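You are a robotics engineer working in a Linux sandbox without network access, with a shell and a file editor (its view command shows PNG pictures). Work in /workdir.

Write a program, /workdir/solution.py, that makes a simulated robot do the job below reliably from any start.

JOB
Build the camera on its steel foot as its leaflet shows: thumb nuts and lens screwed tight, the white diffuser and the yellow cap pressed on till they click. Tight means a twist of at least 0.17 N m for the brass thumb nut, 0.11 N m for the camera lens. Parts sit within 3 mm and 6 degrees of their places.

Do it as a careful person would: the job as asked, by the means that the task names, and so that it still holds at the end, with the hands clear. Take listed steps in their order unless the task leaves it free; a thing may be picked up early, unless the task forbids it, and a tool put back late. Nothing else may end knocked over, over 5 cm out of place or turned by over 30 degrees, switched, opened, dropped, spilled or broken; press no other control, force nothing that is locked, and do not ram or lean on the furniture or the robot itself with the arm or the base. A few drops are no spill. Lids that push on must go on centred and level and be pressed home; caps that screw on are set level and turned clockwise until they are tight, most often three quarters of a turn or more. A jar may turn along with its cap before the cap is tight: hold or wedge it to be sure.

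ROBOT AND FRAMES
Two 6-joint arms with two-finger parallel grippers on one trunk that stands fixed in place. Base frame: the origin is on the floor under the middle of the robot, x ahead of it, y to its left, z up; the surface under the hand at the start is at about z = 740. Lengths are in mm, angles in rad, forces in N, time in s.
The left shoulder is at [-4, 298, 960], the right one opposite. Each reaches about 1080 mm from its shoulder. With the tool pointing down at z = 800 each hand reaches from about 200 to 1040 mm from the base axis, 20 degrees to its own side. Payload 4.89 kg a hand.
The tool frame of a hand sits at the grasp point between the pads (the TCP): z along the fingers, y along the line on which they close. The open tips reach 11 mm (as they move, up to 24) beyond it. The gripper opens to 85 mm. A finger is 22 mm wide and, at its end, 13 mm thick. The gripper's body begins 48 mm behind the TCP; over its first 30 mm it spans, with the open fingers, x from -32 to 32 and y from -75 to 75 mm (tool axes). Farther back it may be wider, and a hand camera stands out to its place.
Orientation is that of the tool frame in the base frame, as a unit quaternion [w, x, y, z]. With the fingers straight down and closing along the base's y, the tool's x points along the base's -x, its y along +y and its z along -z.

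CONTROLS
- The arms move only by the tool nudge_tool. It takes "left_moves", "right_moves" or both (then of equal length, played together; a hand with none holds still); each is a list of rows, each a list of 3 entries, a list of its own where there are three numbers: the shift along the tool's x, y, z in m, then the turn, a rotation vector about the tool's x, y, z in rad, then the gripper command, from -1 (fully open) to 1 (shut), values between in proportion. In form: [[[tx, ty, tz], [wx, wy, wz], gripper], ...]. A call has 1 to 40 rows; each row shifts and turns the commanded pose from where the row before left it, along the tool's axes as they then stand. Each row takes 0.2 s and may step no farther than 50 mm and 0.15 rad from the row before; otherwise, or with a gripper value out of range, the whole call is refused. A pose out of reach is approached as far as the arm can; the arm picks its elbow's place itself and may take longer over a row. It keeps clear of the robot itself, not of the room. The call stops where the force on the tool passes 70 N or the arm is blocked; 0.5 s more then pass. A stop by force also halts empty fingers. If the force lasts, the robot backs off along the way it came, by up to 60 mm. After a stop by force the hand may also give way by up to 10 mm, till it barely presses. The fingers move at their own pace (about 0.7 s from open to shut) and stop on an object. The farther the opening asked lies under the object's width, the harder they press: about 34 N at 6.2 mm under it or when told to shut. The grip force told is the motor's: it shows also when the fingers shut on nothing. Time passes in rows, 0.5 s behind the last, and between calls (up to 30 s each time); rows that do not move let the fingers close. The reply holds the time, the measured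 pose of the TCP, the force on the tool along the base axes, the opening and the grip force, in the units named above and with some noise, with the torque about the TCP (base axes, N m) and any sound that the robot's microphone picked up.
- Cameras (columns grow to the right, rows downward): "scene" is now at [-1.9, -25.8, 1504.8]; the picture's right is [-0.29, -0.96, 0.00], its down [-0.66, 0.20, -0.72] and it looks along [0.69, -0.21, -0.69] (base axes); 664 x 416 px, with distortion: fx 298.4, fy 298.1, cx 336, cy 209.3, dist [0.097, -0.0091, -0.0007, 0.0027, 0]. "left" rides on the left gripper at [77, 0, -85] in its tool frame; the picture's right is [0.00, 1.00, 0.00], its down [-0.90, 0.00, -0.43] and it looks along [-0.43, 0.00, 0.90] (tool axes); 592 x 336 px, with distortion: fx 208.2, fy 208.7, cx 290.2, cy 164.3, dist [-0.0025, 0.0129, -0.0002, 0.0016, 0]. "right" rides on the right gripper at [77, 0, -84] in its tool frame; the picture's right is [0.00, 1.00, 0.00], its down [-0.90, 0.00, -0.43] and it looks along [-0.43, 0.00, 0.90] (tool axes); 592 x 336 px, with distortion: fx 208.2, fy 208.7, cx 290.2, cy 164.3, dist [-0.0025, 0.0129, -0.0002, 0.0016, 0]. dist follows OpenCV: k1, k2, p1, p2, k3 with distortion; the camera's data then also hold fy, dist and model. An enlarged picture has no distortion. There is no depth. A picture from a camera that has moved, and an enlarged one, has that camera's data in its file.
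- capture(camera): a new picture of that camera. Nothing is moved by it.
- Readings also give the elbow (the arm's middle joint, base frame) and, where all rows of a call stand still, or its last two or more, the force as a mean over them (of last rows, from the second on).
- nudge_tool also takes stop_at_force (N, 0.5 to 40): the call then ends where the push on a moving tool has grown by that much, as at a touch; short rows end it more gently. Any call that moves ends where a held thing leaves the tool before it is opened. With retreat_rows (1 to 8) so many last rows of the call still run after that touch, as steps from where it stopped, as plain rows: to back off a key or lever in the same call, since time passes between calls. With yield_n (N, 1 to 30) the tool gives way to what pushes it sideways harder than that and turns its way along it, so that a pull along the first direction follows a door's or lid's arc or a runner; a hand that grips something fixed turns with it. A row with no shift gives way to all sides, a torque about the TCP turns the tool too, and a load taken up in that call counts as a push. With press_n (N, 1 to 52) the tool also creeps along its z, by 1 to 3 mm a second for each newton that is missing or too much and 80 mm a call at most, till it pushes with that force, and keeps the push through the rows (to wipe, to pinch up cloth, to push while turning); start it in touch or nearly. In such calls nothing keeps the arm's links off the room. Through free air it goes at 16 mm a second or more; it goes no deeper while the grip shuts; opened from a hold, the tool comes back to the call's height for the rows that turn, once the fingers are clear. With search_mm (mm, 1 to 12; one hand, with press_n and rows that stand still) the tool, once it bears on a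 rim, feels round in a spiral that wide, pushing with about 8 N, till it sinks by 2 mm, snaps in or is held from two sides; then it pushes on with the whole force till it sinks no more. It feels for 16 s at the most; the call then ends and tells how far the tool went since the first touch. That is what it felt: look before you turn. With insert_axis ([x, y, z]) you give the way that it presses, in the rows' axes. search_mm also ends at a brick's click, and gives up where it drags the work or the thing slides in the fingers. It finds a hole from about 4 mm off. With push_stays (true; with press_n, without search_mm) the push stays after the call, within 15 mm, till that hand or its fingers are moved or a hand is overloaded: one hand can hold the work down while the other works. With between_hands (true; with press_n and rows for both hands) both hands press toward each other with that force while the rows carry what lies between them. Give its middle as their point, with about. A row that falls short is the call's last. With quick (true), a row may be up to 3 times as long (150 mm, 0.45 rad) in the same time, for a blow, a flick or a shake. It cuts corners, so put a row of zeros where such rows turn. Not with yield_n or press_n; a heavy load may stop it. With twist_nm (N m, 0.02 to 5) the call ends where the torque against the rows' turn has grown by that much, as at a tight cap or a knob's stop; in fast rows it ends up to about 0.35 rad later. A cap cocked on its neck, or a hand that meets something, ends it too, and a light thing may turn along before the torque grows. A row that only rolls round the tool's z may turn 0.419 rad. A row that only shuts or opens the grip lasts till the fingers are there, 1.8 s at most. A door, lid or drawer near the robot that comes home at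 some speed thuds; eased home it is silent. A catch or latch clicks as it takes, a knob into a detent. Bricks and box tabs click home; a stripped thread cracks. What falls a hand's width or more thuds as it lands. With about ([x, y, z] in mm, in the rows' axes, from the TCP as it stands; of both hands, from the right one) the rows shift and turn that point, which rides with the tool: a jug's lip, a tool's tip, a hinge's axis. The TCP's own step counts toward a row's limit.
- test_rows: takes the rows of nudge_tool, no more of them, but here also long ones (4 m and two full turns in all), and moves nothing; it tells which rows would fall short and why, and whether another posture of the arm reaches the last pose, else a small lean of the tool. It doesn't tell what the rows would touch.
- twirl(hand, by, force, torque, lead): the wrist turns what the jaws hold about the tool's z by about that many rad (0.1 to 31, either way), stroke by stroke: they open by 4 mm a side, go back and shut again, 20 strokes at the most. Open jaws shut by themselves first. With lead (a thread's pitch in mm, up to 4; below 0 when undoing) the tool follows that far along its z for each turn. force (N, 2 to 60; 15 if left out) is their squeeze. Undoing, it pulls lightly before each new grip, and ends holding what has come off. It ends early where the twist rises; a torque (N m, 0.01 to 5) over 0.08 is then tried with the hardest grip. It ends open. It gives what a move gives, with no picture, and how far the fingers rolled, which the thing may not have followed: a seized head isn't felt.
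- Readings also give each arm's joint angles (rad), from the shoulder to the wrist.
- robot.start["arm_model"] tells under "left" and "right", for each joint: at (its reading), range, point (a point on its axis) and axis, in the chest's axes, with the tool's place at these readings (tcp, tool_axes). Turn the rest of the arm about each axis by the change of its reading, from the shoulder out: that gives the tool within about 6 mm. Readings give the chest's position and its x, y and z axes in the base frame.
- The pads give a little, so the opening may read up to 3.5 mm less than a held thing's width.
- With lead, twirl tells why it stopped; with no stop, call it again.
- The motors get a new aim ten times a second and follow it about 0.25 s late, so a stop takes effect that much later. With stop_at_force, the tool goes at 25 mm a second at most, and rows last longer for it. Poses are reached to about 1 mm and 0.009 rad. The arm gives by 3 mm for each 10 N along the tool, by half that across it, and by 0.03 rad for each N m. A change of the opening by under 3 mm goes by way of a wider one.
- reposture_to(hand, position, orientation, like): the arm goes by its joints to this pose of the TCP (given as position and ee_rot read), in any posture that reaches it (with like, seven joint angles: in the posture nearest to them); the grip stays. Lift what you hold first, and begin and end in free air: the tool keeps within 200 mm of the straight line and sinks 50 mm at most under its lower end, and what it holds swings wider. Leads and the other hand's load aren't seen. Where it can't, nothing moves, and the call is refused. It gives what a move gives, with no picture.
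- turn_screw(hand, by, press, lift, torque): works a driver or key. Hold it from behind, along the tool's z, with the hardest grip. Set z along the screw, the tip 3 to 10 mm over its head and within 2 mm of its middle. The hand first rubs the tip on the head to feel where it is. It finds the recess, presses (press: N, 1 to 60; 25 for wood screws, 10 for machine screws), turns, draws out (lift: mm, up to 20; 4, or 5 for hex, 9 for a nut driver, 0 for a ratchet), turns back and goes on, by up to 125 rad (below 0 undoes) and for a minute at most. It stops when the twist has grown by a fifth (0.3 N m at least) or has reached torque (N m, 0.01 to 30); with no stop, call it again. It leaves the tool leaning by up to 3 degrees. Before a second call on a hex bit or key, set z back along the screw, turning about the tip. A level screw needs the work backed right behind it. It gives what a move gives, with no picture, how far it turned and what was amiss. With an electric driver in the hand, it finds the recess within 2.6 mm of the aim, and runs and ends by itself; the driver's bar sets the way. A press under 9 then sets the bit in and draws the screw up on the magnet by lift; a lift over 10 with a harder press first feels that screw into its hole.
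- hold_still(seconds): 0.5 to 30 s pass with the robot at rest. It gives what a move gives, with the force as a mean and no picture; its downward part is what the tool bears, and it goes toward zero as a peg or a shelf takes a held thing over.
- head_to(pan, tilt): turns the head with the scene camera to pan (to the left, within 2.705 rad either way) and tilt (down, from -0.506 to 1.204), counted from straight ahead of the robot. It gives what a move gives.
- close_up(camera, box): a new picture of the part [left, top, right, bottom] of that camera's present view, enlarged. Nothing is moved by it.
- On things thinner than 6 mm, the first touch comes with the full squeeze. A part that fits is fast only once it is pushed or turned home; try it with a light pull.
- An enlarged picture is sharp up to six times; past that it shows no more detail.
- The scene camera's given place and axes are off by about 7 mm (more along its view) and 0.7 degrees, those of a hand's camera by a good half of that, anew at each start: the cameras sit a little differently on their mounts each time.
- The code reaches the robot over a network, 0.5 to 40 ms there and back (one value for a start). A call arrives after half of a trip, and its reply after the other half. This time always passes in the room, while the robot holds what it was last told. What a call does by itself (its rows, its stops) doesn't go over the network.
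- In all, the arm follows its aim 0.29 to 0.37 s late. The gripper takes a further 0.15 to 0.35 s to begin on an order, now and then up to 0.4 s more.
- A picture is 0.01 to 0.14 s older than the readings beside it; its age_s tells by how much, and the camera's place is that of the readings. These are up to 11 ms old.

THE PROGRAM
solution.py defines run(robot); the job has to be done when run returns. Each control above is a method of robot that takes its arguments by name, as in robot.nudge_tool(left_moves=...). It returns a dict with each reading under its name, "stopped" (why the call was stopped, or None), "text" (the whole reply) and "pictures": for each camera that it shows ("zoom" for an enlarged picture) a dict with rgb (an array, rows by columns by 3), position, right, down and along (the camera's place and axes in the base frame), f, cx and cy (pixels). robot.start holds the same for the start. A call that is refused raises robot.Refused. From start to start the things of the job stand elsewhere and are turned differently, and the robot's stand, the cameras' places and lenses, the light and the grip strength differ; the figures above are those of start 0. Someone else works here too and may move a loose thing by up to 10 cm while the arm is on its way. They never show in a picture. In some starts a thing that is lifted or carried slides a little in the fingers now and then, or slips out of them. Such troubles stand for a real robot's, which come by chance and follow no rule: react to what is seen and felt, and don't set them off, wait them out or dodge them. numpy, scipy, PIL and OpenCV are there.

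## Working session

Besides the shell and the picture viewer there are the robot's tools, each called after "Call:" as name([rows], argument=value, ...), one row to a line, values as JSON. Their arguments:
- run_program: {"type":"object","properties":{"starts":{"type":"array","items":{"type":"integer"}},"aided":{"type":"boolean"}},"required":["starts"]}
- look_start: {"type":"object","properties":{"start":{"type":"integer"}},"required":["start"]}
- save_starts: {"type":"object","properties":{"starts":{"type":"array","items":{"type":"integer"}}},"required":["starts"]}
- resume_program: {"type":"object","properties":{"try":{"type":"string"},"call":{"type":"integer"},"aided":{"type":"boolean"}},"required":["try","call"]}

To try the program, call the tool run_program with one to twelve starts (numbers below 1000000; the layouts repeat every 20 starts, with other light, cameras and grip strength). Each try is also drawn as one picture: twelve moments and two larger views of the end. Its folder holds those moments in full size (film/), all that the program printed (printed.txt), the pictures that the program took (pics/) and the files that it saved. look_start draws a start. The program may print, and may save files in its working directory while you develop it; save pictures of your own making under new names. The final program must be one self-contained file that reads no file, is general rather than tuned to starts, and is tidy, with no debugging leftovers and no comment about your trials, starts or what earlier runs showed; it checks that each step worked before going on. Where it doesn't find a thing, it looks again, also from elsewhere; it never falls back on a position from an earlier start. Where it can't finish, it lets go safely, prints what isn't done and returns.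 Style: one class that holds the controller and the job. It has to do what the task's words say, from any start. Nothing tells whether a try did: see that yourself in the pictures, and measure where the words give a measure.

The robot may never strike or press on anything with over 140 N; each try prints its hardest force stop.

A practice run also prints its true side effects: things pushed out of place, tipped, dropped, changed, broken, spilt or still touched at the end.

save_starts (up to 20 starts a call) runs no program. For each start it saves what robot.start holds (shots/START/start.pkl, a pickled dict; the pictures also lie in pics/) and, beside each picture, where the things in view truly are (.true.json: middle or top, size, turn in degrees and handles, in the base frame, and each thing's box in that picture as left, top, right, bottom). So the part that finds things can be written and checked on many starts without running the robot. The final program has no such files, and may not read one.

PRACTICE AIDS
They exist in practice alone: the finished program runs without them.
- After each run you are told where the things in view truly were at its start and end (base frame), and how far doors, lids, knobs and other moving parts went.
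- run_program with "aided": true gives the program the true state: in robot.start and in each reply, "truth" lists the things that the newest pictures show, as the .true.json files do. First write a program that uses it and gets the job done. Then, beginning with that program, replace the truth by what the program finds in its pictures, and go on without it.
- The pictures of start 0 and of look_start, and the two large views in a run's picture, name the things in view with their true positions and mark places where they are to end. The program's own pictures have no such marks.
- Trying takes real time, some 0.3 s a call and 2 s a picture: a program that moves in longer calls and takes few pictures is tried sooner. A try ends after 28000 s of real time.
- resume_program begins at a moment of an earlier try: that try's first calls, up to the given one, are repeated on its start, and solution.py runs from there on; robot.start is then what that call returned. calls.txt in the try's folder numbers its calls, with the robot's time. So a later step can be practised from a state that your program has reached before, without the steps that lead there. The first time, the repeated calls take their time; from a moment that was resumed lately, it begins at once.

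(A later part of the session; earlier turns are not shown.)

```bash
cd /workdir; cat src/a_model.py
```

```text
"""Builds the inspection camera on its steel foot, step by step as its leaflet shows.

Lengths are in mm and angles in rad. A pose is a 4 x 4 matrix in the base frame. A stance
is (x, y, z, heading, lean): the tool points down, with its camera behind the heading, and
then leans about the line on which its fingers close.
"""
import re
from contextlib import contextmanager, suppress
from itertools import chain, compress, product
from types import SimpleNamespace as Record

import cv2
import numpy as np
from scipy.ndimage import gaussian_filter1d, maximum_filter
from scipy.spatial.transform import Rotation

TABLE = 740.0
STUD = 37.0
PITCH = 0.8
FULL_OPENING = 85.0
HOVER = 80.0
LEANS = (0.0, -0.15, -0.3, -0.45, -0.6, -0.75, -0.9)
SKEWS = (0.0, -0.33, 0.33)
DOWN = np.array([0.0, 0.0, -1.0])
CAMERA_PLACE = np.array([76.8, 0.0, -84.8])
CAMERA_AXES = np.array([[0.0, -0.9027, -0.4303], [1.0, 0.0, 0.0], [0.0, -0.4303, 0.9027]])

# The kit's bay, measured from the table's edge at the yellow tape: u to the back, v to the left.
BAY_U, BAY_V = (-15.0, 420.0), (-75.0, 495.0)
WALL_V, LEAFLET_U, LEAFLET_SLOPE = 497.0, 415.0, 0.42


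def tube(r, z0, z1, bore=0.0, x=0.0, tinted=True):
    return Record(r=r, half=None, bore=bore, z0=z0, z1=z1, x=x, y=0.0, tinted=tinted)


def box(length, width, z0, z1, x=0.0, y=0.0, tinted=True):
    half = np.array([length, width]) / 2
    return Record(r=float(np.hypot(*half)), half=half, bore=0.0, z0=z0, z1=z1, x=x, y=y,
                  tinted=tinted)


def shifted(solid, x, z):
    return Record(**{**vars(solid), 'x': solid.x + x, 'z0': solid.z0 + z, 'z1': solid.z1 + z})


def kind(name, tint, solids, width, tip, count=1, marks=(), under=(), grips=(), reversible=False):
    """A part: its solids, the circles (r, z, x) on its top and the outlines on its underside.

    The fingers close on `width`, with their tips `tip` over its underside. `grips` lists
    the tool's headings against the part's long axis; a round part has none.
    """
    height, radius = max(s.z1 for s in solids), max(s.r for s in solids)
    return Record(name=name, tint=tint, solids=solids, width=width, tip=tip, count=count, marks=marks,
                  under=list(under), grips=grips, reversible=reversible, height=height, radius=radius,
                  size=max(radius, height / 2), middle=np.array([0, 0, height / 2]))


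def stud_holes(z):
    return [(3.0, z, -STUD), (3.0, z, STUD)]


ENDWAYS, SQUARE = (0.0, np.pi), (0.0, np.pi / 2, np.pi, -np.pi / 2)
HOLES = [tube(3, 0, 0, x=x) for x in (-STUD, STUD)]
FOOT = kind('steel foot', None, [box(129.8, 89.4, 0, 13.6)]
            + [s for x in (-STUD, STUD) for s in (tube(4.5, 14, 16.8, x=x), tube(2.5, 17, 65.3, x=x))],
            89.4, 0, grips=ENDWAYS)
POST = kind("foot's stud", None, [tube(2.5, 17, 65.3)], 5, 24)
SPOT = kind('spot to touch', None, [tube(1, 0, 0)], 0, 0)
PROCESSOR = kind('processor board', 'red', [box(88, 44, 0, 1.6), box(24, 24, 1.6, 14.6, tinted=False)],
                 24, 4.5, marks=stud_holes(1.6), under=HOLES, grips=SQUARE)
SPACER = kind('spacer', 'brass', [tube(6, 0, 18, bore=3.3)], 12, 5, count=2,
              under=[tube(3.4, 0, 0)], reversible=True)
SENSOR = kind('sensor board', 'green', [box(88, 44, 0, 1.6), box(24, 24, 1.6, 12.8, tinted=False)],
              24, 4, marks=stud_holes(1.6), under=HOLES, grips=SQUARE)
HOUSING = kind('housing', 'blue', [box(102, 56, 0, 43.1), tube(14, 43, 48.6, bore=10.6, tinted=False)],
               56, 20, marks=stud_holes(43), under=[box(96, 50, 0, 0)], grips=ENDWAYS)
NUT = kind('thumb nut', 'brass', [tube(12.25, 3.5, 14, bore=3.2), tube(7, 0, 3.5)], 24.5, 6.5, count=2,
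           under=[tube(3.2, 0, 0)])
FILTER = kind('colour filter', 'teal', [tube(10, 0, 15.2)], 20, 7.5, marks=[(8.1, 15.2, 0)],
              under=[tube(8.2, 0, 0)], reversible=True)
LENS = kind('lens', 'dark', [tube(19, 0, 24), tube(15, 24, 65)], 30, 42, marks=[(11.1, 65.2, 0)],
            under=[tube(14.5, 0, 0)])
FOCUS = kind('focus ring', 'orange', [tube(21, 0, 12, bore=15.5)], 42, 2.5,
             under=[tube(15.6, 0, 0)], reversible=True)
LIGHT = kind('light ring', 'dotted', [tube(29, 0, 15, bore=15.6, tinted=False), tube(26.7, 15, 15.3, bore=22.5),
                                      tube(19.5, 15, 20, bore=15.6, tinted=False)], 58, 3, under=[tube(15.7, 0, 0)])
DIFFUSER = kind('diffuser', 'white', [tube(29, 0, 9, bore=20)], 58, 2, under=[tube(20.1, 0, 0)], reversible=True)
CAP = kind('dust cap', 'yellow', [tube(18.5, 0, 13)], 37, 4, under=[tube(15.4, 0, 0)])
KINDS = (FOOT, PROCESSOR, SPACER, SENSOR, HOUSING, NUT, FILTER, LENS, FOCUS, LIGHT, DIFFUSER, CAP)
LIGHT_BODY = kind('light ring', 'slate', [tube(29, 0, 15, bore=15.6), tube(19.5, 15, 20, bore=15.6)], 58, 3)
ALIKE = ({'brass', 'yellow'}, {'dark', 'dotted', 'slate'})


def step(part, on, entry, seat, rest=None, x=0.0, torque=0.0, click=False):
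    """A step of the leaflet: a part goes down on another.

    Its underside meets the other at the height `entry`, sinks freely to `rest`,
    and is screwed or pressed on to `seat`.
    """
    return Record(part=part, on=on, entry=entry, seat=seat, rest=rest or seat, x=x, torque=torque, click=click)


STEPS = [step(PROCESSOR, FOOT, 65.3, 17),
         step(SPACER, FOOT, 65.3, 18.6, x=-STUD),
         step(SPACER, FOOT, 65.3, 18.6, x=STUD),
         step(SENSOR, FOOT, 65.3, 36.6),
         step(HOUSING, FOOT, 26, 14),
         step(NUT, FOOT, 65.3, 57, rest=62, x=-STUD, torque=0.17),
         step(NUT, FOOT, 65.3, 57, rest=62, x=STUD, torque=0.17),
         step(FILTER, HOUSING, 62.8, 57),
         step(LENS, HOUSING, 62.8, 57, rest=59.6, torque=0.11),
         step(FOCUS, LENS, 122, 81),
         step(LIGHT, LENS, 122, 93),
         step(DIFFUSER, LIGHT, 113, 108, rest=109, click=True),
         step(CAP, LENS, 122, 116.3, rest=117.5, click=True)]
FINISHED = kind('camera', None, [shifted(solid, each.x, each.seat) for each in STEPS for solid in each.part.solids],
                FOOT.width, 0)
# Beside the bay: a wiring panel, its leads, and a window sill. UNSEEN fills it till it is surveyed.
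FURNITURE = [box(300, 600, 0, 135, x=418, y=-390), box(300, 600, 0, 15, x=150, y=-385),
             box(900, 110, 280, 380, x=-560, y=WALL_V)]
UNSEEN = box(450, 600, 0, 80, x=205, y=210)
HUES = {'red': (0, 8), 'orange': (19, 7), 'brass': (41, 9), 'yellow': (46, 9),
        'green': (136, 14), 'teal': (182, 11), 'blue': (214, 11)}
SHADES = {'dark': (0.7, 0.5), 'slate': (0.95, 0.75), 'white': (1.06, 1.22)}


# ---------------------------------------------------------------- geometry

def among(thing, things):
    return any(thing is other for other in things)


def ranked(results):
    """Results that begin with their score, the best first."""
    return sorted(results, key=lambda result: -result[0])


def best_of(results):
    return ranked(results)[0]


def pose_at(position=(0, 0, 0), turn=(0, 0, 0)):
    pose = np.eye(4)
    pose[:3, :3] = Rotation.from_rotvec(turn).as_matrix()
    pose[:3, 3] = position
    return pose


def apply(pose, points):
    return points @ pose[:3, :3].T + pose[:3, 3]


def unapply(pose, points):
    return (points - pose[:3, 3]) @ pose[:3, :3]


def between(a, b):
    """Pose b as seen from pose a."""
    return np.linalg.solve(a, b)


def turn_of(pose):
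    return Rotation.from_matrix(pose[:3, :3]).as_rotvec()


def yaw_of(pose):
    return float(np.arctan2(pose[1, 0], pose[0, 0]))


def tilt_of(pose):
    return float(np.arccos(np.clip(pose[2, 2], -1, 1)))


def upright(pose):
    return pose_at(pose[:3, 3], [0, 0, yaw_of(pose)])


def middle_of(item):
    return apply(item.pose, item.part.middle)


def on_its_base(item):
    """Whether a part stands upright on the table."""
    return tilt_of(item.pose) < 0.05 and item.pose[2, 3] < TABLE + 2


def wrap(angle):
    return (angle + np.pi) % (2 * np.pi) - np.pi


def stance_axes(stances):
    heading, lean = stances[..., 3], stances[..., 4]
    ahead = np.stack([np.cos(heading), np.sin(heading), 0 * heading], -1)
    side = np.stack([-np.sin(heading), np.cos(heading), 0 * heading], -1)
    along = ahead * np.sin(lean)[..., None] - np.cos(lean)[..., None] * [0, 0, 1]
    return np.stack([np.cross(side, along), side, along], -1)


def stance_pose(stance):
    pose = pose_at(stance[:3])
    pose[:3, :3] = stance_axes(np.asarray(stance, float))
    return pose


def stance_of(pose):
    heading = np.arctan2(-pose[0, 1], pose[1, 1])
    lean = np.arctan2(pose[:2, 2] @ [np.cos(heading), np.sin(heading)], -pose[2, 2])
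    return np.r_[pose[:3, 3], heading, lean]


def stances_along(corners, step, turn):
    """Stances along straight legs, with a pause at each corner."""
    path = [corners[0]]
    for a, b in zip(corners, corners[1:]):
        count = np.ceil(max(np.linalg.norm((b - a)[:3]) / step, np.linalg.norm((b - a)[3:]) / turn))
        if np.linalg.norm((b - a) * [1, 1, 1, 100, 100]) > 1e-6:
            path += list(np.linspace(a, b, int(count) + 1)[0 if len(path) > 1 else 1:])
    return np.array(path if len(path) > 1 else corners[:2])


def tip_depth(opening):
    """How far the fingertips reach beyond the TCP: they advance as the fingers close."""
    return np.sqrt(57.0 ** 2 - ((opening - 12) / 2) ** 2) - 32.9


def wide_for(width):
    """The opening with which the fingers go down round a part."""
    return min(FULL_OPENING, 1.06 * width + 13)


def gripper_solids(opening):
    """What hides things from the hand's own camera, in the tool frame."""
    tip, solids = tip_depth(opening), [box(64, 80, -100, -46)]
    for side in (-1, 1):
        solids += [box(24, 15.5, tip - 39, tip + 0.8, y=side * (opening / 2 + 7)),
                   box(32, 38, tip - 62, tip - 37, y=side * (opening / 2 + 13)),
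                   box(34, 26, -90, -30, y=side * 62)]
    return solids


def gripper_balls(opening):
    """Balls (x, y, z, r) in the tool frame that fill the hand and its camera."""
    tip = tip_depth(opening)
    balls = [(0, 0, -z, 40) for z in (88, 120, 155, 190)]
    balls += [(82, 0, -97, 23), (55, 0, -115, 16), (-38, 0, -100, 22)]
    for side in (-1, 1):
        balls += [(x, side * (opening / 2 + 6.5), tip - z, 7.5) for x in (-5, 5) for z in (7, 17, 27)]
        balls += [(0, side * (opening / 2 + 15), tip - 47, 17)]
        joint, pivot = np.array([side * (opening / 2 + 7), tip - 44.5]), np.array([side * 13, -77.5])
        balls += [(x, *(joint + share * (pivot - joint)), 10) for x in (-10, 10) for share in (0.05, 0.35)]
        balls += [(0, side * 60, -z, 16) for z in (46, 65, 83)]
    return np.array(balls, float)


def gap_to(solid, points):
    """Signed distance of points from a solid (its bore counts as filled)."""
    x, y, z = points[..., 0] - solid.x, points[..., 1] - solid.y, points[..., 2]
    if solid.half is None:
        gaps = [np.hypot(x, y) - solid.r]
    else:
        gaps = [abs(x) - solid.half[0], abs(y) - solid.half[1]]
    gaps = np.array(gaps + [np.maximum(solid.z0 - z, z - solid.z1)])
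    return np.linalg.norm(np.maximum(gaps, 0), axis=0) + np.minimum(gaps.max(0), 0)


def rim(solid, z, radius=None):
    """Points round a solid at the height z."""
    if solid.half is None or radius:
        angle = np.linspace(0, 2 * np.pi, 32, endpoint=False)
        flat = (radius or solid.r) * np.c_[np.cos(angle), np.sin(angle)]
    else:
        flat = solid.half * [(1, 1), (-1, 1), (-1, -1), (1, -1)]
    return np.c_[flat + [solid.x, solid.y], np.full(len(flat), z)]


def hull_points(solids):
    return np.vstack([rim(s, z) for s in solids for z in (s.z0, s.z1)])


def skin_of(part):
    """Points spread over a part's rims."""
    points = []
    for solid in part.solids:
        for z in (solid.z0, solid.z1):
            ring = rim(solid, z)
            points += [ring[::3]] if solid.half is None else list(np.linspace(ring, np.roll(ring, 1, 0), 9)[1:])
    return np.vstack(points)


def flanks_of(part):
    """Where the fingers can close on a fallen part: the part's axis, the width, and points to bear on."""
    body = part.solids[0]
    if body.half is None:
        ends = rim(body, part.height / 2, min(s.r for s in part.solids) - 1.5)
        return [(1, 2 * body.r, np.outer(np.arange(body.z0 + 0.5, body.z1), [0, 0, 1])), (2, part.height, ends)]
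    along = np.arange(-body.half[0] + 1, body.half[0], 1 if body.z1 < 5 else 4)
    face = np.array([(x, 0, z) for x in along for z in np.arange(0.8, body.z1, 4)])
    flanks = [(1, 2 * body.half[1], face)]
    if part is HOUSING:
        corners = rim(box(*(2 * body.half - 3), 0, 0), body.z1 / 2)
        edge = np.vstack(np.linspace(corners, np.roll(corners, 1, 0), 50))
        flanks.append((2, body.z1, edge[abs(edge[:, 0]) > 36]))
    return flanks


def level_poses(part, pose, axis):
    """The poses, near the given one, in which an axis of the part lies level."""
    spins = np.arctan2(pose[2, 1], pose[2, 0]) + np.arange(8 if axis == 1 else 1) * np.pi / 8
    middle, poses = apply(pose, part.middle), []
    for spun in (pose @ pose_at(turn=[0, 0, spin]) for spin in ([0] if part.grips else spins)):
        way = spun[:3, axis]
        if abs(way[2]) < (0.4 if part.grips else 0.12):
            turn = np.cross(way, way * [1, 1, 0]) / np.hypot(*way[:2])
            poses.append(pose_at(middle, turn) @ pose_at(-middle) @ spun)
    return poses


def best_tip(patch, hull, floors):
    """Where the fingertips cover most of a patch, and how much they cover; all in the tool's axes.

    They keep the part's hull off the palm, and stay over the floors (way down, distance).
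    """
    x, z = (grid.ravel() for grid in np.meshgrid(np.arange(patch[:, 0].min() - 8, patch[:, 0].max() + 8),
                                                 np.arange(patch[:, 2].min(), hull[:, 2].min() + 60)))
    free = np.all([x * down[0] + 11 * abs(down[0]) + z * down[2] < far - 1.3 for down, far in floors], axis=0)
    if not free.any():
        return None, 0
    x, z = x[free], z[free]
    covered = (abs(x[:, None] - patch[:, 0]) < 9.5) & (abs(z[:, None] - patch[:, 2] - 14) < 13)
    cover = np.minimum(covered.sum(1), 18)
    off_centre = abs(covered @ patch[:, 0] / np.maximum(covered.sum(1), 1) - x)
    best = np.argmax(cover - 0.05 * z - 0.1 * off_centre)
    return np.array([x[best], patch[0, 1], z[best]]), cover[best]


def edges_of(part, eye):
    """Points, directions and weights of a part's edges, for an eye in the part's frame."""
    found = []

    def circle(r, z, x, weight):
        angle = np.linspace(0, 2 * np.pi, int(np.clip(3.5 * r, 18, 64)), endpoint=False)
        cos, sin = np.cos(angle), np.sin(angle)
        found.append(np.c_[x + r * cos, r * sin, z + 0 * cos, -sin, cos, 0 * cos, weight + 0 * cos])

    def line(a, b, weight):
        length = np.linalg.norm(b - a)
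        if length > 4:
            share = np.linspace(1.5 / length, 1 - 1.5 / length, int(np.clip(length / 2, 4, 28)))
            found.append(np.c_[a + np.outer(share, b - a),
                               np.tile(np.r_[(b - a) / length, weight], (len(share), 1))])
< truncated lines 352-644 >
...]
    steep = np.linalg.norm(dy * cos - dx * sin, axis=2) - 1.5 * np.linalg.norm(dx * cos + dy * sin, axis=2)
    worth = np.sqrt(np.clip(steep, 0, 0.8)) @ weights * (1 - 0.08 * (shifts ** 2).sum((1, 2)) / reach ** 2)
    return pose @ pose_at(shifts[worth.argmax(), 0])


def lying_spread(part, shift=20.0):
    """The leeway of a part that stands on the table."""
    return np.array([shift, shift, 0, 0, 0, shift / 40 if part.grips else 0])


def level_grid(frame, us, vs, z):
    u, v = np.meshgrid(us, vs, indexing='ij')
    return apply(frame, np.dstack([u, v, np.full(u.shape, z)]))


def from_above(view, image, grid):
    """An image redrawn on a level grid of points."""
    ahead = unapply(view.pose, grid)[..., 2] > 20
    return sample(image, np.where(ahead[..., None], np.clip(project(view, grid), -9, 3000), -9))


def find_tape(views):
    """The bay's frame: where the leftmost yellow tape meets the table's edge, x along the tape."""
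    grid = level_grid(np.eye(4), np.arange(200, 1250, 2.0), np.arange(-800, 800, 2.0), TABLE)
    points, lines = [], []
    for view in views:
        light, warm, yellow = np.moveaxis(from_above(view, view.tones, grid), -1, 0)
        yellow = np.maximum(yellow - abs(warm - 0.2 * yellow), 0) / (light + 2)
        thin = (cv2.morphologyEx(yellow, cv2.MORPH_TOPHAT, disc(5)) > 0.09).astype(np.uint8)
        thin = cv2.morphologyEx(thin, cv2.MORPH_OPEN, np.ones((2, 2), np.uint8))
        points.append(grid[thin > 0][:, :2])
        found = cv2.HoughLinesP(thin, 1, np.pi / 360, 50, minLineLength=60, maxLineGap=6)
        for c0, r0, c1, r1 in [] if found is None else found[:, 0]:
            a, b = sorted([grid[r0, c0, :2], grid[r1, c1, :2]], key=np.linalg.norm)
            lines.append((a, (b - a) / np.linalg.norm(b - a), np.linalg.norm(b - a)))
    if not lines:
        return None
    way = max(lines, key=lambda line: line[2])[1]
    left = np.array([-way[1], way[0]])
    start, way, _ = max((line for line in lines if line[1] @ way > 0.99),
                        key=lambda line: line[0] @ left + 0.1 * line[2])
    points = np.vstack(points)
    for width in (14, 10, 8):
        near = points[abs((points - start) @ [-way[1], way[0]]) < width]
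        line = cv2.fitLine(near.astype(np.float32), cv2.DIST_HUBER, 3, 0.01, 0.001).ravel()
        start, way = line[2:].astype(float), line[:2] * np.sign(line[:2] @ way)
    along = np.sort((near - start) @ way)
    front = along[np.argmax(along[12:] - along[:-12] < 12)]
    frame = pose_at([*(start + front * way), TABLE], [0, 0, np.arctan2(way[1], way[0])])
    return frame @ pose_at([front_edge(views, frame), 0, 0])


def front_edge(views, frame):
    """How far the table's edge lies from the first piece of tape that is in sight."""
    us, steps = np.arange(-160.0, 12.0), []
    grid = level_grid(frame, us, np.arange(-250.0, 460.0, 5), 0)
    for view in views:
        tone = from_above(view, view.tones[..., 0], grid)
        seen = cv2.erode(from_above(view, hand_mask(view), grid), np.ones((13, 1))) > 0.99
        step = abs(gaussian_filter1d(tone, 2, axis=0, order=1))
        steps.append([np.median(row[ok]) if ok.sum() > 25 else 0 for row, ok in zip(step, seen)])
    steps = np.max(steps, axis=0)
    peaks = np.flatnonzero((steps == maximum_filter(steps, 9)) & (steps > max(0.03, 0.3 * steps.max())))
    return us[peaks[-1]] if len(peaks) else -7.0


def in_bay(bay, point, margin=0.0):
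    u, v, _ = unapply(bay, point)
    return (BAY_U[0] - margin < u < BAY_U[1] + margin) and (BAY_V[0] - margin < v < BAY_V[1] + margin)


def hand_mask(view):
    """0 where the hand or its load fills the picture, else 1."""
    mask = np.ones(view.rgb.shape[:2], np.uint8)
    for solids, pose, _ in view.hand:
        for solid in solids:
            paint(mask, project(view, apply(pose, hull_points([solid]))), 0)
    return mask.astype(np.float32)


def colour_maps(view, part, bay, items=()):
    """Where a view shows a part's colour, and where that tells something: not on the tape or like items."""
    known = hand_mask(view)
    tint = tint_map(view, part.tint) * known
    family = next((family for family in ALIKE if part.tint in family), {part.tint})
    others = [apply(item.pose, hull_points(item.part.solids)) for item in items if item.part.tint in family]
    if 'yellow' in family:
        tape = apply(bay, hull_points([box(620, 17, 0, 0, x=305)]))
        others.append(np.vstack([np.linspace(tape[i - 1], tape[i], 40) for i in range(4)]))
    for points in others:
        points = points[unapply(view.pose, points)[:, 2] > 40]
        if len(points):
            known = known * paint(np.ones(known.shape, np.uint8), project(view, points), 0)
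    return tint, known


def blobs(view, tint, known, part):
    """The places on the table where a colour map has a patch of a part's size, the plainest first."""
    size = part.radius * pixels_per_mm(view)
    shrink = min(1.0, 8 / size)
    small = cv2.resize(tint * (0.4 + 0.6 * known), None, fx=shrink, fy=shrink, interpolation=cv2.INTER_AREA)
    near, wide = (cv2.GaussianBlur(small, (0, 0), share * size * shrink) for share in (0.7, 1.5))
    blurred = near - 0.8 * wide
    peaks = np.argwhere((blurred == maximum_filter(blurred, 7)) & (blurred > 0.03))
    return [on_level(view, (peak[::-1] + 0.5) / shrink, TABLE + part.height / 2)
            for peak in sorted(peaks, key=lambda peak: -blurred[tuple(peak)])]


def colour_patches(view, part, bay):
    """Where a patch of a standing part's colour and shape lies on the table, as a list of (score, pose)."""
    maps = colour_maps(view, part, bay)
    places = [place for place in blobs(view, *maps, part) if in_bay(bay, place, 15)]
    yaws = np.arange(0, np.pi, np.pi / 15) if part.grips else [0.0]
    found = [best_of(match_stencil(view, *maps, part, pose_at([*place[:2], TABLE], [0, 0, yaw])) for yaw in yaws)
             for place in places[:4 if part.grips else 24]]
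    return [(score, pose) for score, pose in found if score > 0.3 and in_bay(bay, pose[:3, 3], 5)]


def search_part(view, part, bay):
    """Where both colour and edges show a part standing on the table, as a list of (score, pose)."""
    found = []
    for _, pose in colour_patches(view, part, bay):
        pose, reach = (pose, 5.0) if part.grips else (snap(view, part, pose, 4.5), 1.2)
        pose, edges = fit_edges([view], part, pose, lying_spread(part), reach)
        found.append((edges * slide_stencil(view, *colour_maps(view, part, bay), part, pose, 0)[0], pose))
    return ranked(found)


def match_stencil(view, tint, known, part, pose):
    """Slides a part over its level to where it agrees best with a colour map."""
    for reach in (0.9 * part.radius, 3):
        score, shift = slide_stencil(view, tint, known, part, pose, reach)
        middle = apply(pose, part.middle)
        pose = pose_at(on_level(view, project(view, middle) + shift, middle[2]) - middle) @ pose
    return score, pose


def rests_of(part):
    """For each side on which a part can lie, its turns about the vertical, as poses about its middle."""
    sides = [([0, 0, 0], 15 if part.grips else 1)]
    if not part.reversible:
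        sides.append(([np.pi, 0, 0], sides[0][1]))
    if part not in (PROCESSOR, SENSOR):
        axes = ([1, 0, 0], [0, 1, 0]) if part.grips else ([1, 0, 0],)
        sides += [(np.multiply(axis, way * np.pi / 2), 15) for axis in axes for way in (1, -1)[:2 - part.reversible]]
    return [[pose_at(turn=[0, 0, yaw]) @ pose_at(turn=turn) @ pose_at(-part.middle)
             for yaw in np.arange(count) * np.pi / count] for turn, count in sides]


def flipped(part, pose):
    """The pose that has a part's body in the same place, but the other way up."""
    return pose @ pose_at([0, 0, part.solids[0].z0 + part.solids[0].z1], [np.pi, 0, 0])


def tilted(part, pose, angle):
    """A pose turned either way about each of the part's axes that matter."""
    return [pose @ pose_at(part.middle, way * axis) @ pose_at(-part.middle)
            for axis in np.eye(3)[:3 if part.grips else 2] for way in (-angle, angle)]


def on_table(part, pose):
    """A pose raised or lowered till the part lies on the table."""
    return pose_at([0, 0, TABLE - apply(pose, hull_points(part.solids))[:, 2].min()]) @ pose


def looks_of(part):
    """The light ring is known by its lamps or, where they do not show, by its body."""
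    return [LIGHT, LIGHT_BODY] if part is LIGHT else [part]


def search_fallen(view, part, bay, items):
    """Where a part may lie on any of its sides, as a list of (score, pose); `items` are known to be others."""
    found = []
    for look in looks_of(part):
        maps = colour_maps(view, look, bay, items)
        for place in [place for place in blobs(view, *maps, look) if in_bay(bay, place, 60)][:5]:
            poses = [best_of(match_stencil(view, *maps, look, on_table(part, pose_at(place) @ rest))
                             for rest in rests[::2]) for rests in rests_of(part)]
            found.append(best_of((score * (0.3 + fit_edges([view], part, pose, lying_spread(FOOT), 4)[1]), pose)
                                 for score, pose in poses))
    return ranked(found)


def match_views(views, maps, part, pose, reach):
    """Shifts a part to where it agrees best with the colour maps of several views: (score, pose)."""
    middle, matrix, vector, scores = apply(pose, part.middle), 0.002 * np.eye(3), np.zeros(3), []
    for view, (tint, known) in zip(views, maps):
        score, shift = slide_stencil(view, tint, known, part, pose, reach)
        ray = ray_through(view, project(view, middle) + shift)
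        across = max(score, 0) ** 2 * (np.eye(3) - np.outer(ray, ray) / (ray @ ray))
        matrix, vector = matrix + across, vector + across @ (view.pose[:3, 3] - middle)
        scores.append(score)
    return np.mean(scores), pose_at(np.linalg.solve(matrix, vector)) @ pose


def coloured_poses(views, maps, part, middle):
    """Poses near a point, for each of a part's sides, in which it agrees with the colour maps."""
    middle = apply(match_views(views, maps, part, pose_at(middle - part.middle), 35)[1], part.middle)
    found = []
    for rests in rests_of(part):
        poses = ranked(match_views(views, maps, part, pose_at(middle) @ rest, 0.6 * part.size) for rest in rests)
        poses = [match_views(views, maps, part, pose, 3) for _, pose in poses[:2]]
        best = poses[0]
        for angle in (0.25, 0.25, 0.25, 0.12, 0.12, 0.06):
            best = best_of([best] + [match_views(views, maps, part, pose, 3) for pose in tilted(part, best[1], angle)])
        found += [pose for _, pose in poses] + [on_table(part, poses[0][1]), best[1]]
    return found


def fit_freely(views, part, middle, bay, items, hints):
    """A part's pose, however it lies near a point, from close views; and how well they bear it out.

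    `hints` are poses that are worth a try.
    """
    looks = [([colour_maps(view, look, bay, items) for view in views], look) for look in looks_of(part)]
    others = [(item.part.solids, item.pose, 0.5) for item in items
              if np.linalg.norm(item.pose[:2, 3] - middle[:2]) < item.part.radius + part.size + 50]
    spread = np.array([5, 5, 5, 0.2, 0.2, 0.2 * bool(part.grips)])

    def fit(pose):
        pose, share = fit_edges(views, part, pose, spread, 1.5 + 0.08 * part.size, others, pose)
        terms = [edge_terms(view, part, pose, 0.6, edges_seen(view, part, pose, others)) for view in views]
        surplus = sum(borne_out(some) - 0.45 * some.weight.sum() for some in terms if some)
        colour = max(0.05, *(match_views(views, *look, pose, 0)[0] for look in looks))
        return surplus * colour ** np.sign(surplus), pose, share * min(1.0, colour / 0.25)

    starts = [pose for look in looks for pose in coloured_poses(views, *look, middle)]
    starts += [pose for pose in hints if np.linalg.norm(apply(pose, part.middle) - middle) < 45]
    best = best_of(fit(pose) for pose in starts)
    for _ in range(3):
        before, pose, share = best
        starts = [flipped(part, pose), pose] + (tilted(part, pose, 0.2) if 0.25 < share < 0.85 else [])
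        best = best_of([best] + [fit(pose) for pose in starts])
        if best[0] < before + 5:
            break
    _, pose, share = best
    return flipped(part, pose) if part.reversible and pose[2, 2] < 0 else pose, share


def shows(view, part, pose, bay, others):
    """Whether a picture has a part's colour or its edges at a pose."""
    if part.tint and slide_stencil(view, *colour_maps(view, part, bay), part, pose, 6)[0] > 0.3:
        return True
    return fit_edges([view], part, snap(view, part, pose, 5, others), lying_spread(part), 2.5, others)[1] > 0.45


def search_foot(view, bay, others):
    """Where the foot may lie, by the straight edges of its plate, as a list of (score, pose)."""
    step, plate = 1.5, FOOT.solids[0]
    us, vs = np.arange(BAY_U[0] - 20, BAY_U[1], step), np.arange(BAY_V[0], BAY_V[1], step)
    grid = level_grid(bay, us, vs, plate.z1)
    known = hand_mask(view).astype(np.uint8)
    for solids, pose, _ in others:
        paint(known, project(view, apply(pose, hull_points(solids))), 0)
    known = cv2.erode(from_above(view, known.astype(np.float32), grid), np.ones((7, 7))) > 0.99
    tone = from_above(view, cv2.GaussianBlur(view.tones[..., 0], (0, 0), 0.8), grid)
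    slopes = np.dstack([cv2.Sobel(tone, cv2.CV_32F, 0, 1), cv2.Sobel(tone, cv2.CV_32F, 1, 0)]) / 8
    middle, (long, short) = np.array(tone.shape[::-1]) / 2, np.round(plate.half / step).astype(int)
    size, found = int(2 * np.hypot(*middle)), []
    for yaw in np.arange(0, np.pi / 2, np.pi / 60):
        axes = np.array([[np.cos(yaw), np.sin(yaw)], [-np.sin(yaw), np.cos(yaw)]])
        warp = np.c_[axes[::-1, ::-1], size / 2 - axes[::-1, ::-1] @ middle]
        parts = abs(slopes @ axes.T.astype(np.float32))
        edges = [cv2.warpAffine(ramp(parts[..., i] - 2 * parts[..., 1 - i], 0.02, 0.12) * known,
                                warp, (size, size)) for i in (0, 1)]
        edges = [cv2.dilate(edges[0], np.ones((3, 1))), cv2.dilate(edges[1], np.ones((1, 3)))]
        for turn, (a, b) in enumerate([(long, short), (short, long)]):
            ends, sides = cv2.blur(edges[0], (2 * b, 1)), cv2.blur(edges[1], (1, 2 * a))
            ends, sides = np.sqrt(abs(ends)), np.sqrt(abs(sides))
            total = np.roll(ends, a, 0) + np.roll(ends, -a, 0) + np.roll(sides, b, 1) + np.roll(sides, -b, 1)
            _, best, _, place = cv2.minMaxLoc(total)
            column, row = cv2.invertAffineTransform(warp) @ [*place, 1]
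            found.append((best, bay @ pose_at([us[0] + row * step, vs[0] + column * step, 0],
                                              [0, 0, yaw + turn * np.pi / 2])))
    found = [fit_edges([view], FOOT, pose, lying_spread(FOOT), 3.5, others)[::-1]
             for _, pose in ranked(found)[:3]]
    return ranked(result for result in found if in_bay(bay, result[1][:3, 3], -40))
```

```bash
cd /workdir; sed -n 1,420p src/c_job.py
```

```text
    # ------------------------------------------------------------ keeping track of loose parts

    def loose(self, part):
        return [item for item in self.of_kind(part)
                if not item.placed and not (self.load and item is self.load.item)]

    def notice(self, view):
        """Enters the standing parts that a view shows in new places."""
        shown, stack = [], [(item.part.solids, item.pose, 2.0) for item in self.stacked()]
        for part in KINDS[1:]:
            for score, pose in search_part(view, part, self.bay) if self.loose(part) else []:
                middle = apply(pose, part.middle)
                others = [item for item in self.loose(part) if not among(item, shown)]
                if not others or hidden(middle[None], view.pose[:3, 3], stack)[0]:
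                    continue
                item = min(others, key=lambda item: np.linalg.norm(middle_of(item) - middle))
                shift = np.linalg.norm(middle_of(item) - middle)
                if shift < (5 if on_its_base(item) else 25):
                    shown += [item] * (score > 0.3)
                elif score > (0.35 if shift > 25 else 0.5) and self.is_free(part, pose, item):
                    item.pose, item.moved = pose, True
                    shown.append(item)

    def overview(self):
        """An enlarged picture of the bay from the head's camera, which is lined up on the parts at first use."""
        whole = make_view(self.robot.start['pictures']['scene'])
        pixels = project(whole, apply(self.bay, np.array(list(product(BAY_U, BAY_V, (0, 60))))))
        window = np.clip([pixels.min(0), pixels.max(0)], 0, whole.size).astype(int).ravel().tolist()
        view = make_view(self.robot.close_up(camera='scene', box=window)['pictures']['zoom'])
        if self.head_fix is None:
            matches = [slide_stencil(view, *colour_maps(view, item.part, self.bay), item.part, item.pose, 35)
                       for item in self.items if item.part.tint in HUES]
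            self.head_fix = np.median([shift for _, shift in ranked(matches)[:5]], axis=0)
        view.centre = view.centre + self.head_fix
        return view

    def missed(self):
        """The things on the bench that the head's camera has a free view of, and does not show."""
        view = self.overview()
        eye, arm = view.pose[:3, 3], self.whole_arm()
        for item in self.items:
            if on_its_base(item) and not item.moved and not among(item.pose, self.vouched):
                part, own = (self.stack(), self.stacked()) if item is self.foot else (item.part, [item])
                points, others = apply(item.pose, skin_of(part)), self.bodies(own)
                covered = behind_balls(points, eye, *arm) | hidden(points, eye, others)
                if covered.mean() < 0.2 and not shows(view, part, item.pose, self.bay, others):
                    yield item

    def all_in_place(self):
        """Whether the head's camera misses nothing; what it misses is looked for with the hand's."""
        missed = list(self.missed())
        for item in missed:
            if item is self.foot:
                self.locate_stack()
            elif not (self.look_from(middle_of(item), 175, stance_of(self.aim)[3])
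                      and self.measure(item, self.close_view(item.part, item.pose))):
                self.locate(item)
            self.vouched.append(item.pose)
        return not missed

    def search_views(self, point):
        """Wide pictures, first round a point and then all over the bay."""
        for turn in (0.0, 1.6):
            if self.look_from(point, 290, stance_of(self.aim)[3] + turn):
                yield self.picture(point + hull_points([tube(150, 0, 0)]), 0)
        yield from chain(self.scan(0.6), self.scan(-1.0))

    def locate(self, item):
        """Finds a part that has been moved or has fallen, keeping clear of where it may be perched on the camera."""
        places, across = [middle_of(item)], 2 * item.part.size + 30
        if self.over_foot(places[0], 10):
            places += [places[0] + [0, 0, height] for height in np.arange(self.top(), 25, -35)]
            self.unseen = [box(across, across, 0, self.top() + item.part.height, *unapply(self.bay, places[0])[:2])]
        if not any(self.examine(item, place) for place in places):
            self.search_for(item, places)
        self.unseen = []

    def search_for(self, item, tried):
        """Looks all over the bay for a part that is at none of the places tried."""
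        for view in self.search_views(tried[0]):
            others = [other for other in self.items if other is not item]
            for score, pose in search_fallen(view, item.part, self.bay, others)[:2]:
                middle = apply(pose, item.part.middle)
                if score > 0.2 and all(np.linalg.norm(middle - place) > 10 for place in tried):
                    tried.append(middle)
                    if self.examine(item, middle):
                        return self.notice(view)
        raise RuntimeError(f'the {item.part.name} is lost')

    def examine(self, item, middle):
        """Looks closely at a place for a part, however it may lie; tells whether it is there."""
        part, others = item.part, [other for other in self.items if other is not item]
        hints = [self.rest_of(self.step)] if self.step.part is part else []
        for _ in range(2):
            views = self.views_round(middle + hull_points([tube(part.size + 10, -12, 12)]))
            if len(views) < 2:
                return False
            pose, share = fit_freely(views, part, middle, self.bay, others, hints)
            aimed, middle, hints = middle, apply(pose, part.middle), hints + [pose]
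            if np.linalg.norm(middle - aimed) < 20 or share < 0.3:
                break
        twin = any(other.part is part and np.linalg.norm(middle_of(other) - middle) < part.radius for other in others)
        if share < 0.62 or twin or apply(pose, hull_points(part.solids))[:, 2].min() < TABLE - 12:
            return False
        item.pose, item.moved = pose, False
        if on_its_base(item):
            item.pose = on_table(part, upright(pose))
        return True

    def close_view(self, part, pose, margin=8.0):
        return self.picture(apply(pose, hull_points(part.solids)), margin)

    def views_round(self, points):
        """Close pictures from three sides that take in some points."""
        middle, heading = (points.min(0) + points.max(0)) / 2, yaw_of(self.bay)
        turns = sorted((0.3, 2.1, -1.8), key=lambda turn: abs(wrap(heading + turn - stance_of(self.aim)[3])))
        return [self.picture(points, 12) for turn in turns if self.look_from(middle, 175, heading + turn, 0.45)]

    def measure(self, item, view):
        """Refines a standing part's pose on a close picture; tells whether that shows it."""
        others = self.near_bodies(item)
        pose = snap(view, item.part, item.pose, 3.0, others)
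        pose, share = fit_edges([view], item.part, pose, lying_spread(item.part), 1.2, others)
        if share > 0.45:
            item.pose = pose
        return share > 0.45

    # ------------------------------------------------------------ keeping track of the camera

    def stacked(self):
        return [item for item in self.items if item.placed]

    def stack(self):
        """The foot with all that is on it, as one part."""
        solids, marks = [], []
        for item in self.stacked():
            x, _, z = unapply(self.foot.pose, item.pose[:3, 3])
            solids += [shifted(solid, x, z) for solid in item.part.solids]
            marks += [(r, height + z, along + x) for r, height, along in item.part.marks]
        return kind('camera', None, solids, FOOT.width, 0, marks=marks, grips=ENDWAYS)

    @contextmanager
    def camera_finished(self):
        """Lets the plans made meanwhile reckon with the finished camera."""
        self.items.append(Record(part=FINISHED, pose=self.foot.pose, placed=True))
        yield
        self.items.pop()

    def views_of_stack(self):
        return self.views_round(apply(self.foot.pose, hull_points(self.stack().solids)))

    def measure_stack(self, views, start=None, ignored=0.0):
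        """Follows the foot where it has shifted by more than `ignored`; tells whether the views show it."""
        before, stack, others = self.foot.pose, self.stack(), self.bodies(self.stacked())
        start = before if start is None else start

        def fit(pose):
            return fit_edges(views, stack, pose, lying_spread(FOOT), 2.5, others)[::-1]

        fits = [fit(start)]
        if len(views) > 1 and fits[0][0] < 0.7:
            fits += [fit(snap(views[0], stack, start @ pose_at(turn=[0, 0, turn]), 14, others))
                     for turn in np.linspace(-0.3, 0.3, 11)]
        share, pose = best_of(fits)
        shown, studs = share > (0.45 if len(views) > 1 else 0.55), np.array([(-STUD, 0, 0), (STUD, 0, 0)])
        if shown and np.linalg.norm(apply(pose, studs) - apply(before, studs), axis=1).max() > ignored:
            self.follow_foot(pose)
        return shown

    def follow_foot(self, pose):
        """Notes that the foot has moved to a pose, with all that is on it."""
        motion = pose @ np.linalg.inv(self.foot.pose)
        for item in self.stacked():
            item.pose = motion @ item.pose

    def locate_stack(self):
        """Measures the foot from several sides, after a search if it is not where it was."""
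        if self.measure_stack(self.views_of_stack()):
            return
        for view in self.search_views(self.foot.pose[:3, 3]):
            self.notice(view)
            for _, pose in search_foot(view, self.bay, self.bodies(self.stacked())):
                if abs(wrap(yaw_of(pose) - yaw_of(self.foot.pose))) > np.pi / 2:
                    pose = pose @ pose_at(turn=[0, 0, np.pi])
                if self.measure_stack([view], pose) and self.measure_stack(self.views_of_stack()):
                    return
        raise RuntimeError('the steel foot is lost')

    def seat_of(self, step):
        """The pose that a step's part is to have."""
        pose = self.of_kind(step.on)[0].pose @ pose_at([step.x, 0, 0])
        return pose_at([*pose[:2, 3], TABLE + step.seat], [0, 0, yaw_of(self.foot.pose)])

    def rest_of(self, step):
        """The pose in which a step's part comes to rest before it is fastened."""
        return pose_at([0, 0, step.rest - step.seat]) @ self.seat_of(step)

    def over_foot(self, point, margin):
        return gap_to(FOOT.solids[0], unapply(self.foot.pose, np.r_[point[:2], TABLE])) < margin

    def top(self):
        """How high the camera stands so far."""
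        return max(item.pose[2, 3] + item.part.height for item in self.stacked()) - TABLE

    # ------------------------------------------------------------ picking

    def grasps(self, part, pose, leans):
        """Stances in which the fingers close on a standing part."""
        turns = np.add.outer(part.grips, SKEWS).ravel() if part.grips else np.linspace(-np.pi, np.pi, 36, False)
        headings, leans = (g.ravel() for g in np.meshgrid(yaw_of(pose) + turns, leans))
        stances = np.c_[np.zeros((len(leans), 3)), headings, leans]
        corner = np.clip(25 * leans, -7, 7)
        touch = np.c_[corner, 0 * corner, np.full(len(leans), tip_depth(part.width))]
        stances[:, :3] = pose[:3, 3] - np.einsum('nij,nj->ni', stance_axes(stances), touch)
        stances[:, 2] += part.tip + (11 - abs(corner)) * abs(np.sin(leans))
        return stances

    def grasp_like(self, part, pose, stance):
        """The grasp that is nearest to a stance in heading and has its lean."""
        stances = self.grasps(part, pose if part.grips else pose_at(pose[:3, 3], [0, 0, stance[3]]), [stance[4]])
        return stances[abs(wrap(stances[:, 3] - stance[3])).argmin()]

    def room_above(self, stances, opening, height, skip=(), load=None, levels=5):
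        """The least clearance on the way straight down to each stance, less where the hand has met something."""
        room = np.minimum.reduce([self.clearance(stances + [0, 0, z, 0, 0], opening, skip, load)
                                  for z in np.linspace(0, height, levels)])
        for tried in self.blocked:
            like = (np.linalg.norm(stances[:, :3] - tried[:3], axis=1) < 20) & (np.cos(stances[:, 3] - tried[3]) > 0.9)
            room[like] = room[like].clip(max=12) - 4
        return room

    def choose_grasp(self, item, skip=()):
        """The best stance for taking a standing part, and whether it can be fitted in that grasp.

        A box is taken askew only where the fixed things leave no room to take it squarely.
        """
        part, way = item.part, (wide_for(item.part.width), HOVER - item.part.tip)
        stances = self.grasps(part, item.pose, LEANS)
        if part.grips:
            square = stances[abs(np.sin(2 * (stances[:, 3] - yaw_of(item.pose)))) < 0.1]
            if self.room_above(square, *way, [other for other in self.items if not other.placed]).max() > 1:
                stances = square
        room = self.room_above(stances, *way, [item, *skip])
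        direct = stances[:, 4] == 0
        if part.grips:
            direct &= abs(np.sin(stances[:, 3] - yaw_of(item.pose))) < 0.1
        cost = (0.1 * abs(wrap(stances[:, 3] - stance_of(self.aim)[3])) + 4 * abs(stances[:, 4])
                + 2.0 * ~direct + 0.25 * np.maximum(12 - room, 0)
                + 0.04 * np.maximum(30 - self.arm_balls(stances + [0, 0, HOVER, 0, 0])[2], 0))
        cost[room < 1] = np.inf
        return (stances[cost.argmin()], direct[cost.argmin()]) if cost.min() < np.inf else (None, False)

    def make_room(self, item, possible):
        """Sets aside what keeps the hand from a part; `possible` tells whether it would do without some parts."""
        others = [other for other in self.items if not other.placed and other is not item]
        others.sort(key=lambda other: np.linalg.norm(middle_of(other) - middle_of(item)))
        for skip in [[other] for other in others] + [others[:count] for count in (2, 3, 4)]:
            if len(self.kept_free) < 3 and possible(skip):
                around = [middle_of(other) + hull_points([tube(other.part.size + 30, 0, 0)]) for other in [item] + skip]
                return self.clear_away(skip, np.vstack(around))
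        if item.part is POST or not self.drag_out(item):
            raise RuntimeError(f'the hand has no room at the {item.part.name}')

    def drag_out(self, item):
        """Draws a part into the open with the shut fingertips on its top; tells whether they get there."""
        part, middle = item.part, middle_of(item)
        top = apply(item.pose, hull_points(part.solids))[:, 2].max()
        stance, _ = self.choose_grasp(Record(part=SPOT, pose=pose_at([*middle[:2], top])), [item])
        if stance is None or not self.travel(stance + [0, 0, 15, 0, 0], 0):
            return False
        load = Record(item=item, pose=between(stance_pose(stance), pose_at([0, 0, 4]) @ item.pose))
        ways = np.pad(rim(tube(70, 0, 0), 0), ((0, 0), (0, 2)))
        rooms = [self.clearance(stance + share * ways, 0, load=load) for share in (0.1, 0.25, 0.5, 0.75, 1)]
        free = self.free_map(item)(middle + ways[None, :, :3])[0]
        shift = pose_at(ways[np.argmax(np.minimum(rooms, 8).sum(0) + np.minimum(free, part.size + 25)), :3])
        self.lower(self.aim[2, 3] - TABLE, 1.0, 3)
        self.move(shift @ self.aim, 2, press_n=4, insert_axis=(-self.aim[2, :3]).tolist(), stop_at_force=12)
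        self.rise(HOVER, 10)
        item.pose, item.moved = item.pose if self.over_foot(middle, 10) else on_table(part, shift @ item.pose), True
        return True

    def clear_away(self, items, zone):
        """Sets parts aside, out of the zone that some points span."""
        self.kept_free.append(zone)
        for item in items:
            self.take(item)
            self.set_aside()
        self.kept_free.pop()

    def holds(self):
        """Whether the fingers' opening fits the load, which is wider where it was taken askew."""
        if self.load is None:
            return False
        return -4.0 < self.gap - self.load.width < 2.5 + 35 * abs(self.load.pose[1, 0] * self.load.pose[1, 1])

    @property
    def held_pose(self):
        return self.tool @ self.load.pose

    @property
    def held_height(self):
        return self.held_pose[2, 3] - TABLE

    def take(self, item):
        """Picks up a loose part; tells whether it can be fitted in that grasp."""
        part, hover = item.part, [0, 0, HOVER - item.part.tip, 0, 0]
        for _ in range(14):
            if item.moved:
                self.locate(item)
            if tilt_of(item.pose) > 0.05:
                self.turn_up(item)
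                continue
            stance, direct = self.choose_grasp(item)
            if stance is None:
                self.make_room(item, lambda skip: self.choose_grasp(item, skip)[0] is not None)
                continue
            if not self.travel(stance + hover, wide_for(part.width)):
                self.rise(30)
                continue
            self.notice(self.picture(item.pose[:3, 3] + hull_points([tube(95, 0, 0)]), 0))
            if item.moved or not self.measure(item, self.close_view(part, item.pose)):
                item.moved = True
                continue
            stance = self.grasp_like(part, item.pose, stance)
            pose = item.pose if part.grips else pose_at(item.pose[:3, 3], [0, 0, stance[3]])
            load = Record(item=item, pose=between(stance_pose(stance), pose), width=part.width, down=DOWN)
            if self.all_in_place() and self.room_above(stance[None], self.opening, hover[2], [item])[0] > 0 \
                    and self.grip(load, stance):
                return direct
        raise RuntimeError(f'the {part.name} could not be picked up')

    def grip(self, load, stance):
        """Goes down round a part and shuts the fingers; tells whether they hold it."""
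        above, goal = self.aim, stance_pose(stance)
        depth = apply(load.pose, hull_points(load.item.part.solids)) @ goal[2, :3]
        near = pose_at([0, 0, np.clip(depth.max() + 34, 8, above[2, 3] - goal[2, 3])]) @ goal
        if self.move(near, 12, stop_at_force=8) or self.move(goal, 3, stop_at_force=5):
            self.blocked.append(stance)
        else:
            self.settle(goal, 0.6, 3)
            self.set_fingers(0)
            self.load = load
            load.pose[[0, 2], 3] += between(self.tool, goal)[[0, 2], 3]
            if self.holds():
                return True
            self.load = None
            self.set_fingers(wide_for(load.width))
        self.move(above, 12)
        load.item.moved = True
        return False

    def carry(self, stance):
        """Takes the load to a stance; tells whether it is still in the fingers."""
        for _ in range(3):
            if not self.holds() or self.travel(stance):
                return self.holds()
            self.rise(20)
        raise RuntimeError(f'there is no clear way for the {self.load.item.part.name}')

    def carry_low(self, stance):
        """Takes the load to a stance over the camera, close over the bench for as long as there is room."""
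        start = stance_of(self.aim)
        stances = np.linspace(stance, np.r_[start[:2], stance[2:]], 40)
        stances[:, 2] = start[2] - self.held_height + 16
        clear = np.flatnonzero(self.room_above(stances, self.gap, stance[2] - stances[0, 2], load=self.load) > 8)
        if self.held_height < 10 and len(clear) and clear[0] < 35:
            self.carry(stances[clear[0]])
        return self.carry(stance)

    def let_go(self, height):
        """Opens the fingers a little and draws them up, till the TCP is `height` over the table."""
        load = self.load
        load.item.pose, self.load = self.held_pose, None
        self.set_fingers(load.width + 9)
        self.rise(TABLE + height - self.aim[2, 3], 10)

    def free_map(self, but):
        """For each mm of the bay, from its corner on, how far the nearest thing or border is."""
        corner = [BAY_U[0], BAY_V[0]]
        free = np.zeros((int(np.ptp(BAY_V)), int(np.ptp(BAY_U))), np.uint8)
        free[20:-40, 35:-25] = 1
        for points in self.kept_free + [apply(item.pose, hull_points(item.part.solids))
                                        for item in self.items if item is not but]:
            paint(free, unapply(self.bay, points)[:, :2] - corner, 0)
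        distances = cv2.distanceTransform(free, cv2.DIST_L2, 5)
        return lambda points: sample(distances, unapply(self.bay, points)[..., :2] - corner)

    def free_spot(self, load):
        """A stance that lays a load on the table where the hand can well take it again, or None."""
        part = load.item.part
        down, middle = load.pose[:3, :3] @ load.down, apply(load.pose, part.middle)
        spots = level_grid(self.bay, np.arange(45.0, 380, 20), np.arange(-35.0, 420, 20), 0).reshape(-1, 3)
        headings = np.linspace(-np.pi, np.pi, 12, endpoint=False)
        stances = np.array([[*spot, heading, np.arctan2(down[0], down[2])] for spot in spots for heading in headings])
        skin = apply(load.pose, skin_of(part)) - middle
        outlines = stances[:, None, :3] + np.vstack([skin, skin[::2] / 2]) @ stance_axes(stances).swapaxes(1, 2)
        free = self.free_map(load.item)(outlines).min(1)
        stances, free = stances[free > 7], free[free > 7]
        crosswise = np.pi / 2 * (abs(load.pose[1, 2 if abs(load.down[1]) > 0.7 else 1]) < 0.7)
        if load.down is DOWN:
            height, leans = part.tip + tip_depth(part.width), [0]
        else:
            height, leans = max((skin @ down).max(), 10) + 12, [-0.9, 0.7]
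        again = [stances * [1, 1, 1, 1, 0] + [0, 0, height, crosswise, lean] for lean in leans]
        far = np.linalg.norm(stances[:, :2] - middle_of(load.item)[:2], axis=1)
        stances[:, :3] -= stance_axes(stances) @ middle
        stances[:, 2] = TABLE + ((skin + middle) @ down).max()
        way = wide_for(load.width), 60, [load.item]
        room = self.room_above(stances, *way, levels=2)
        with self.camera_finished():
            later = np.minimum.reduce([self.room_above(some, *way, levels=2) for some in again])
        cost = (0.02 * far + 0.6 * abs(wrap(stances[:, 3] - stance_of(self.aim)[3]))
                - np.minimum.reduce([room + 6, later, 2 * free]).clip(max=24))
        cost[room < 3] = np.inf
        return stances[cost.argmin()] if np.isfinite(cost).any() else None

    def catches(self):
        """Whether the fingers have shut anew on a load that has slid, and not on the camera.
```

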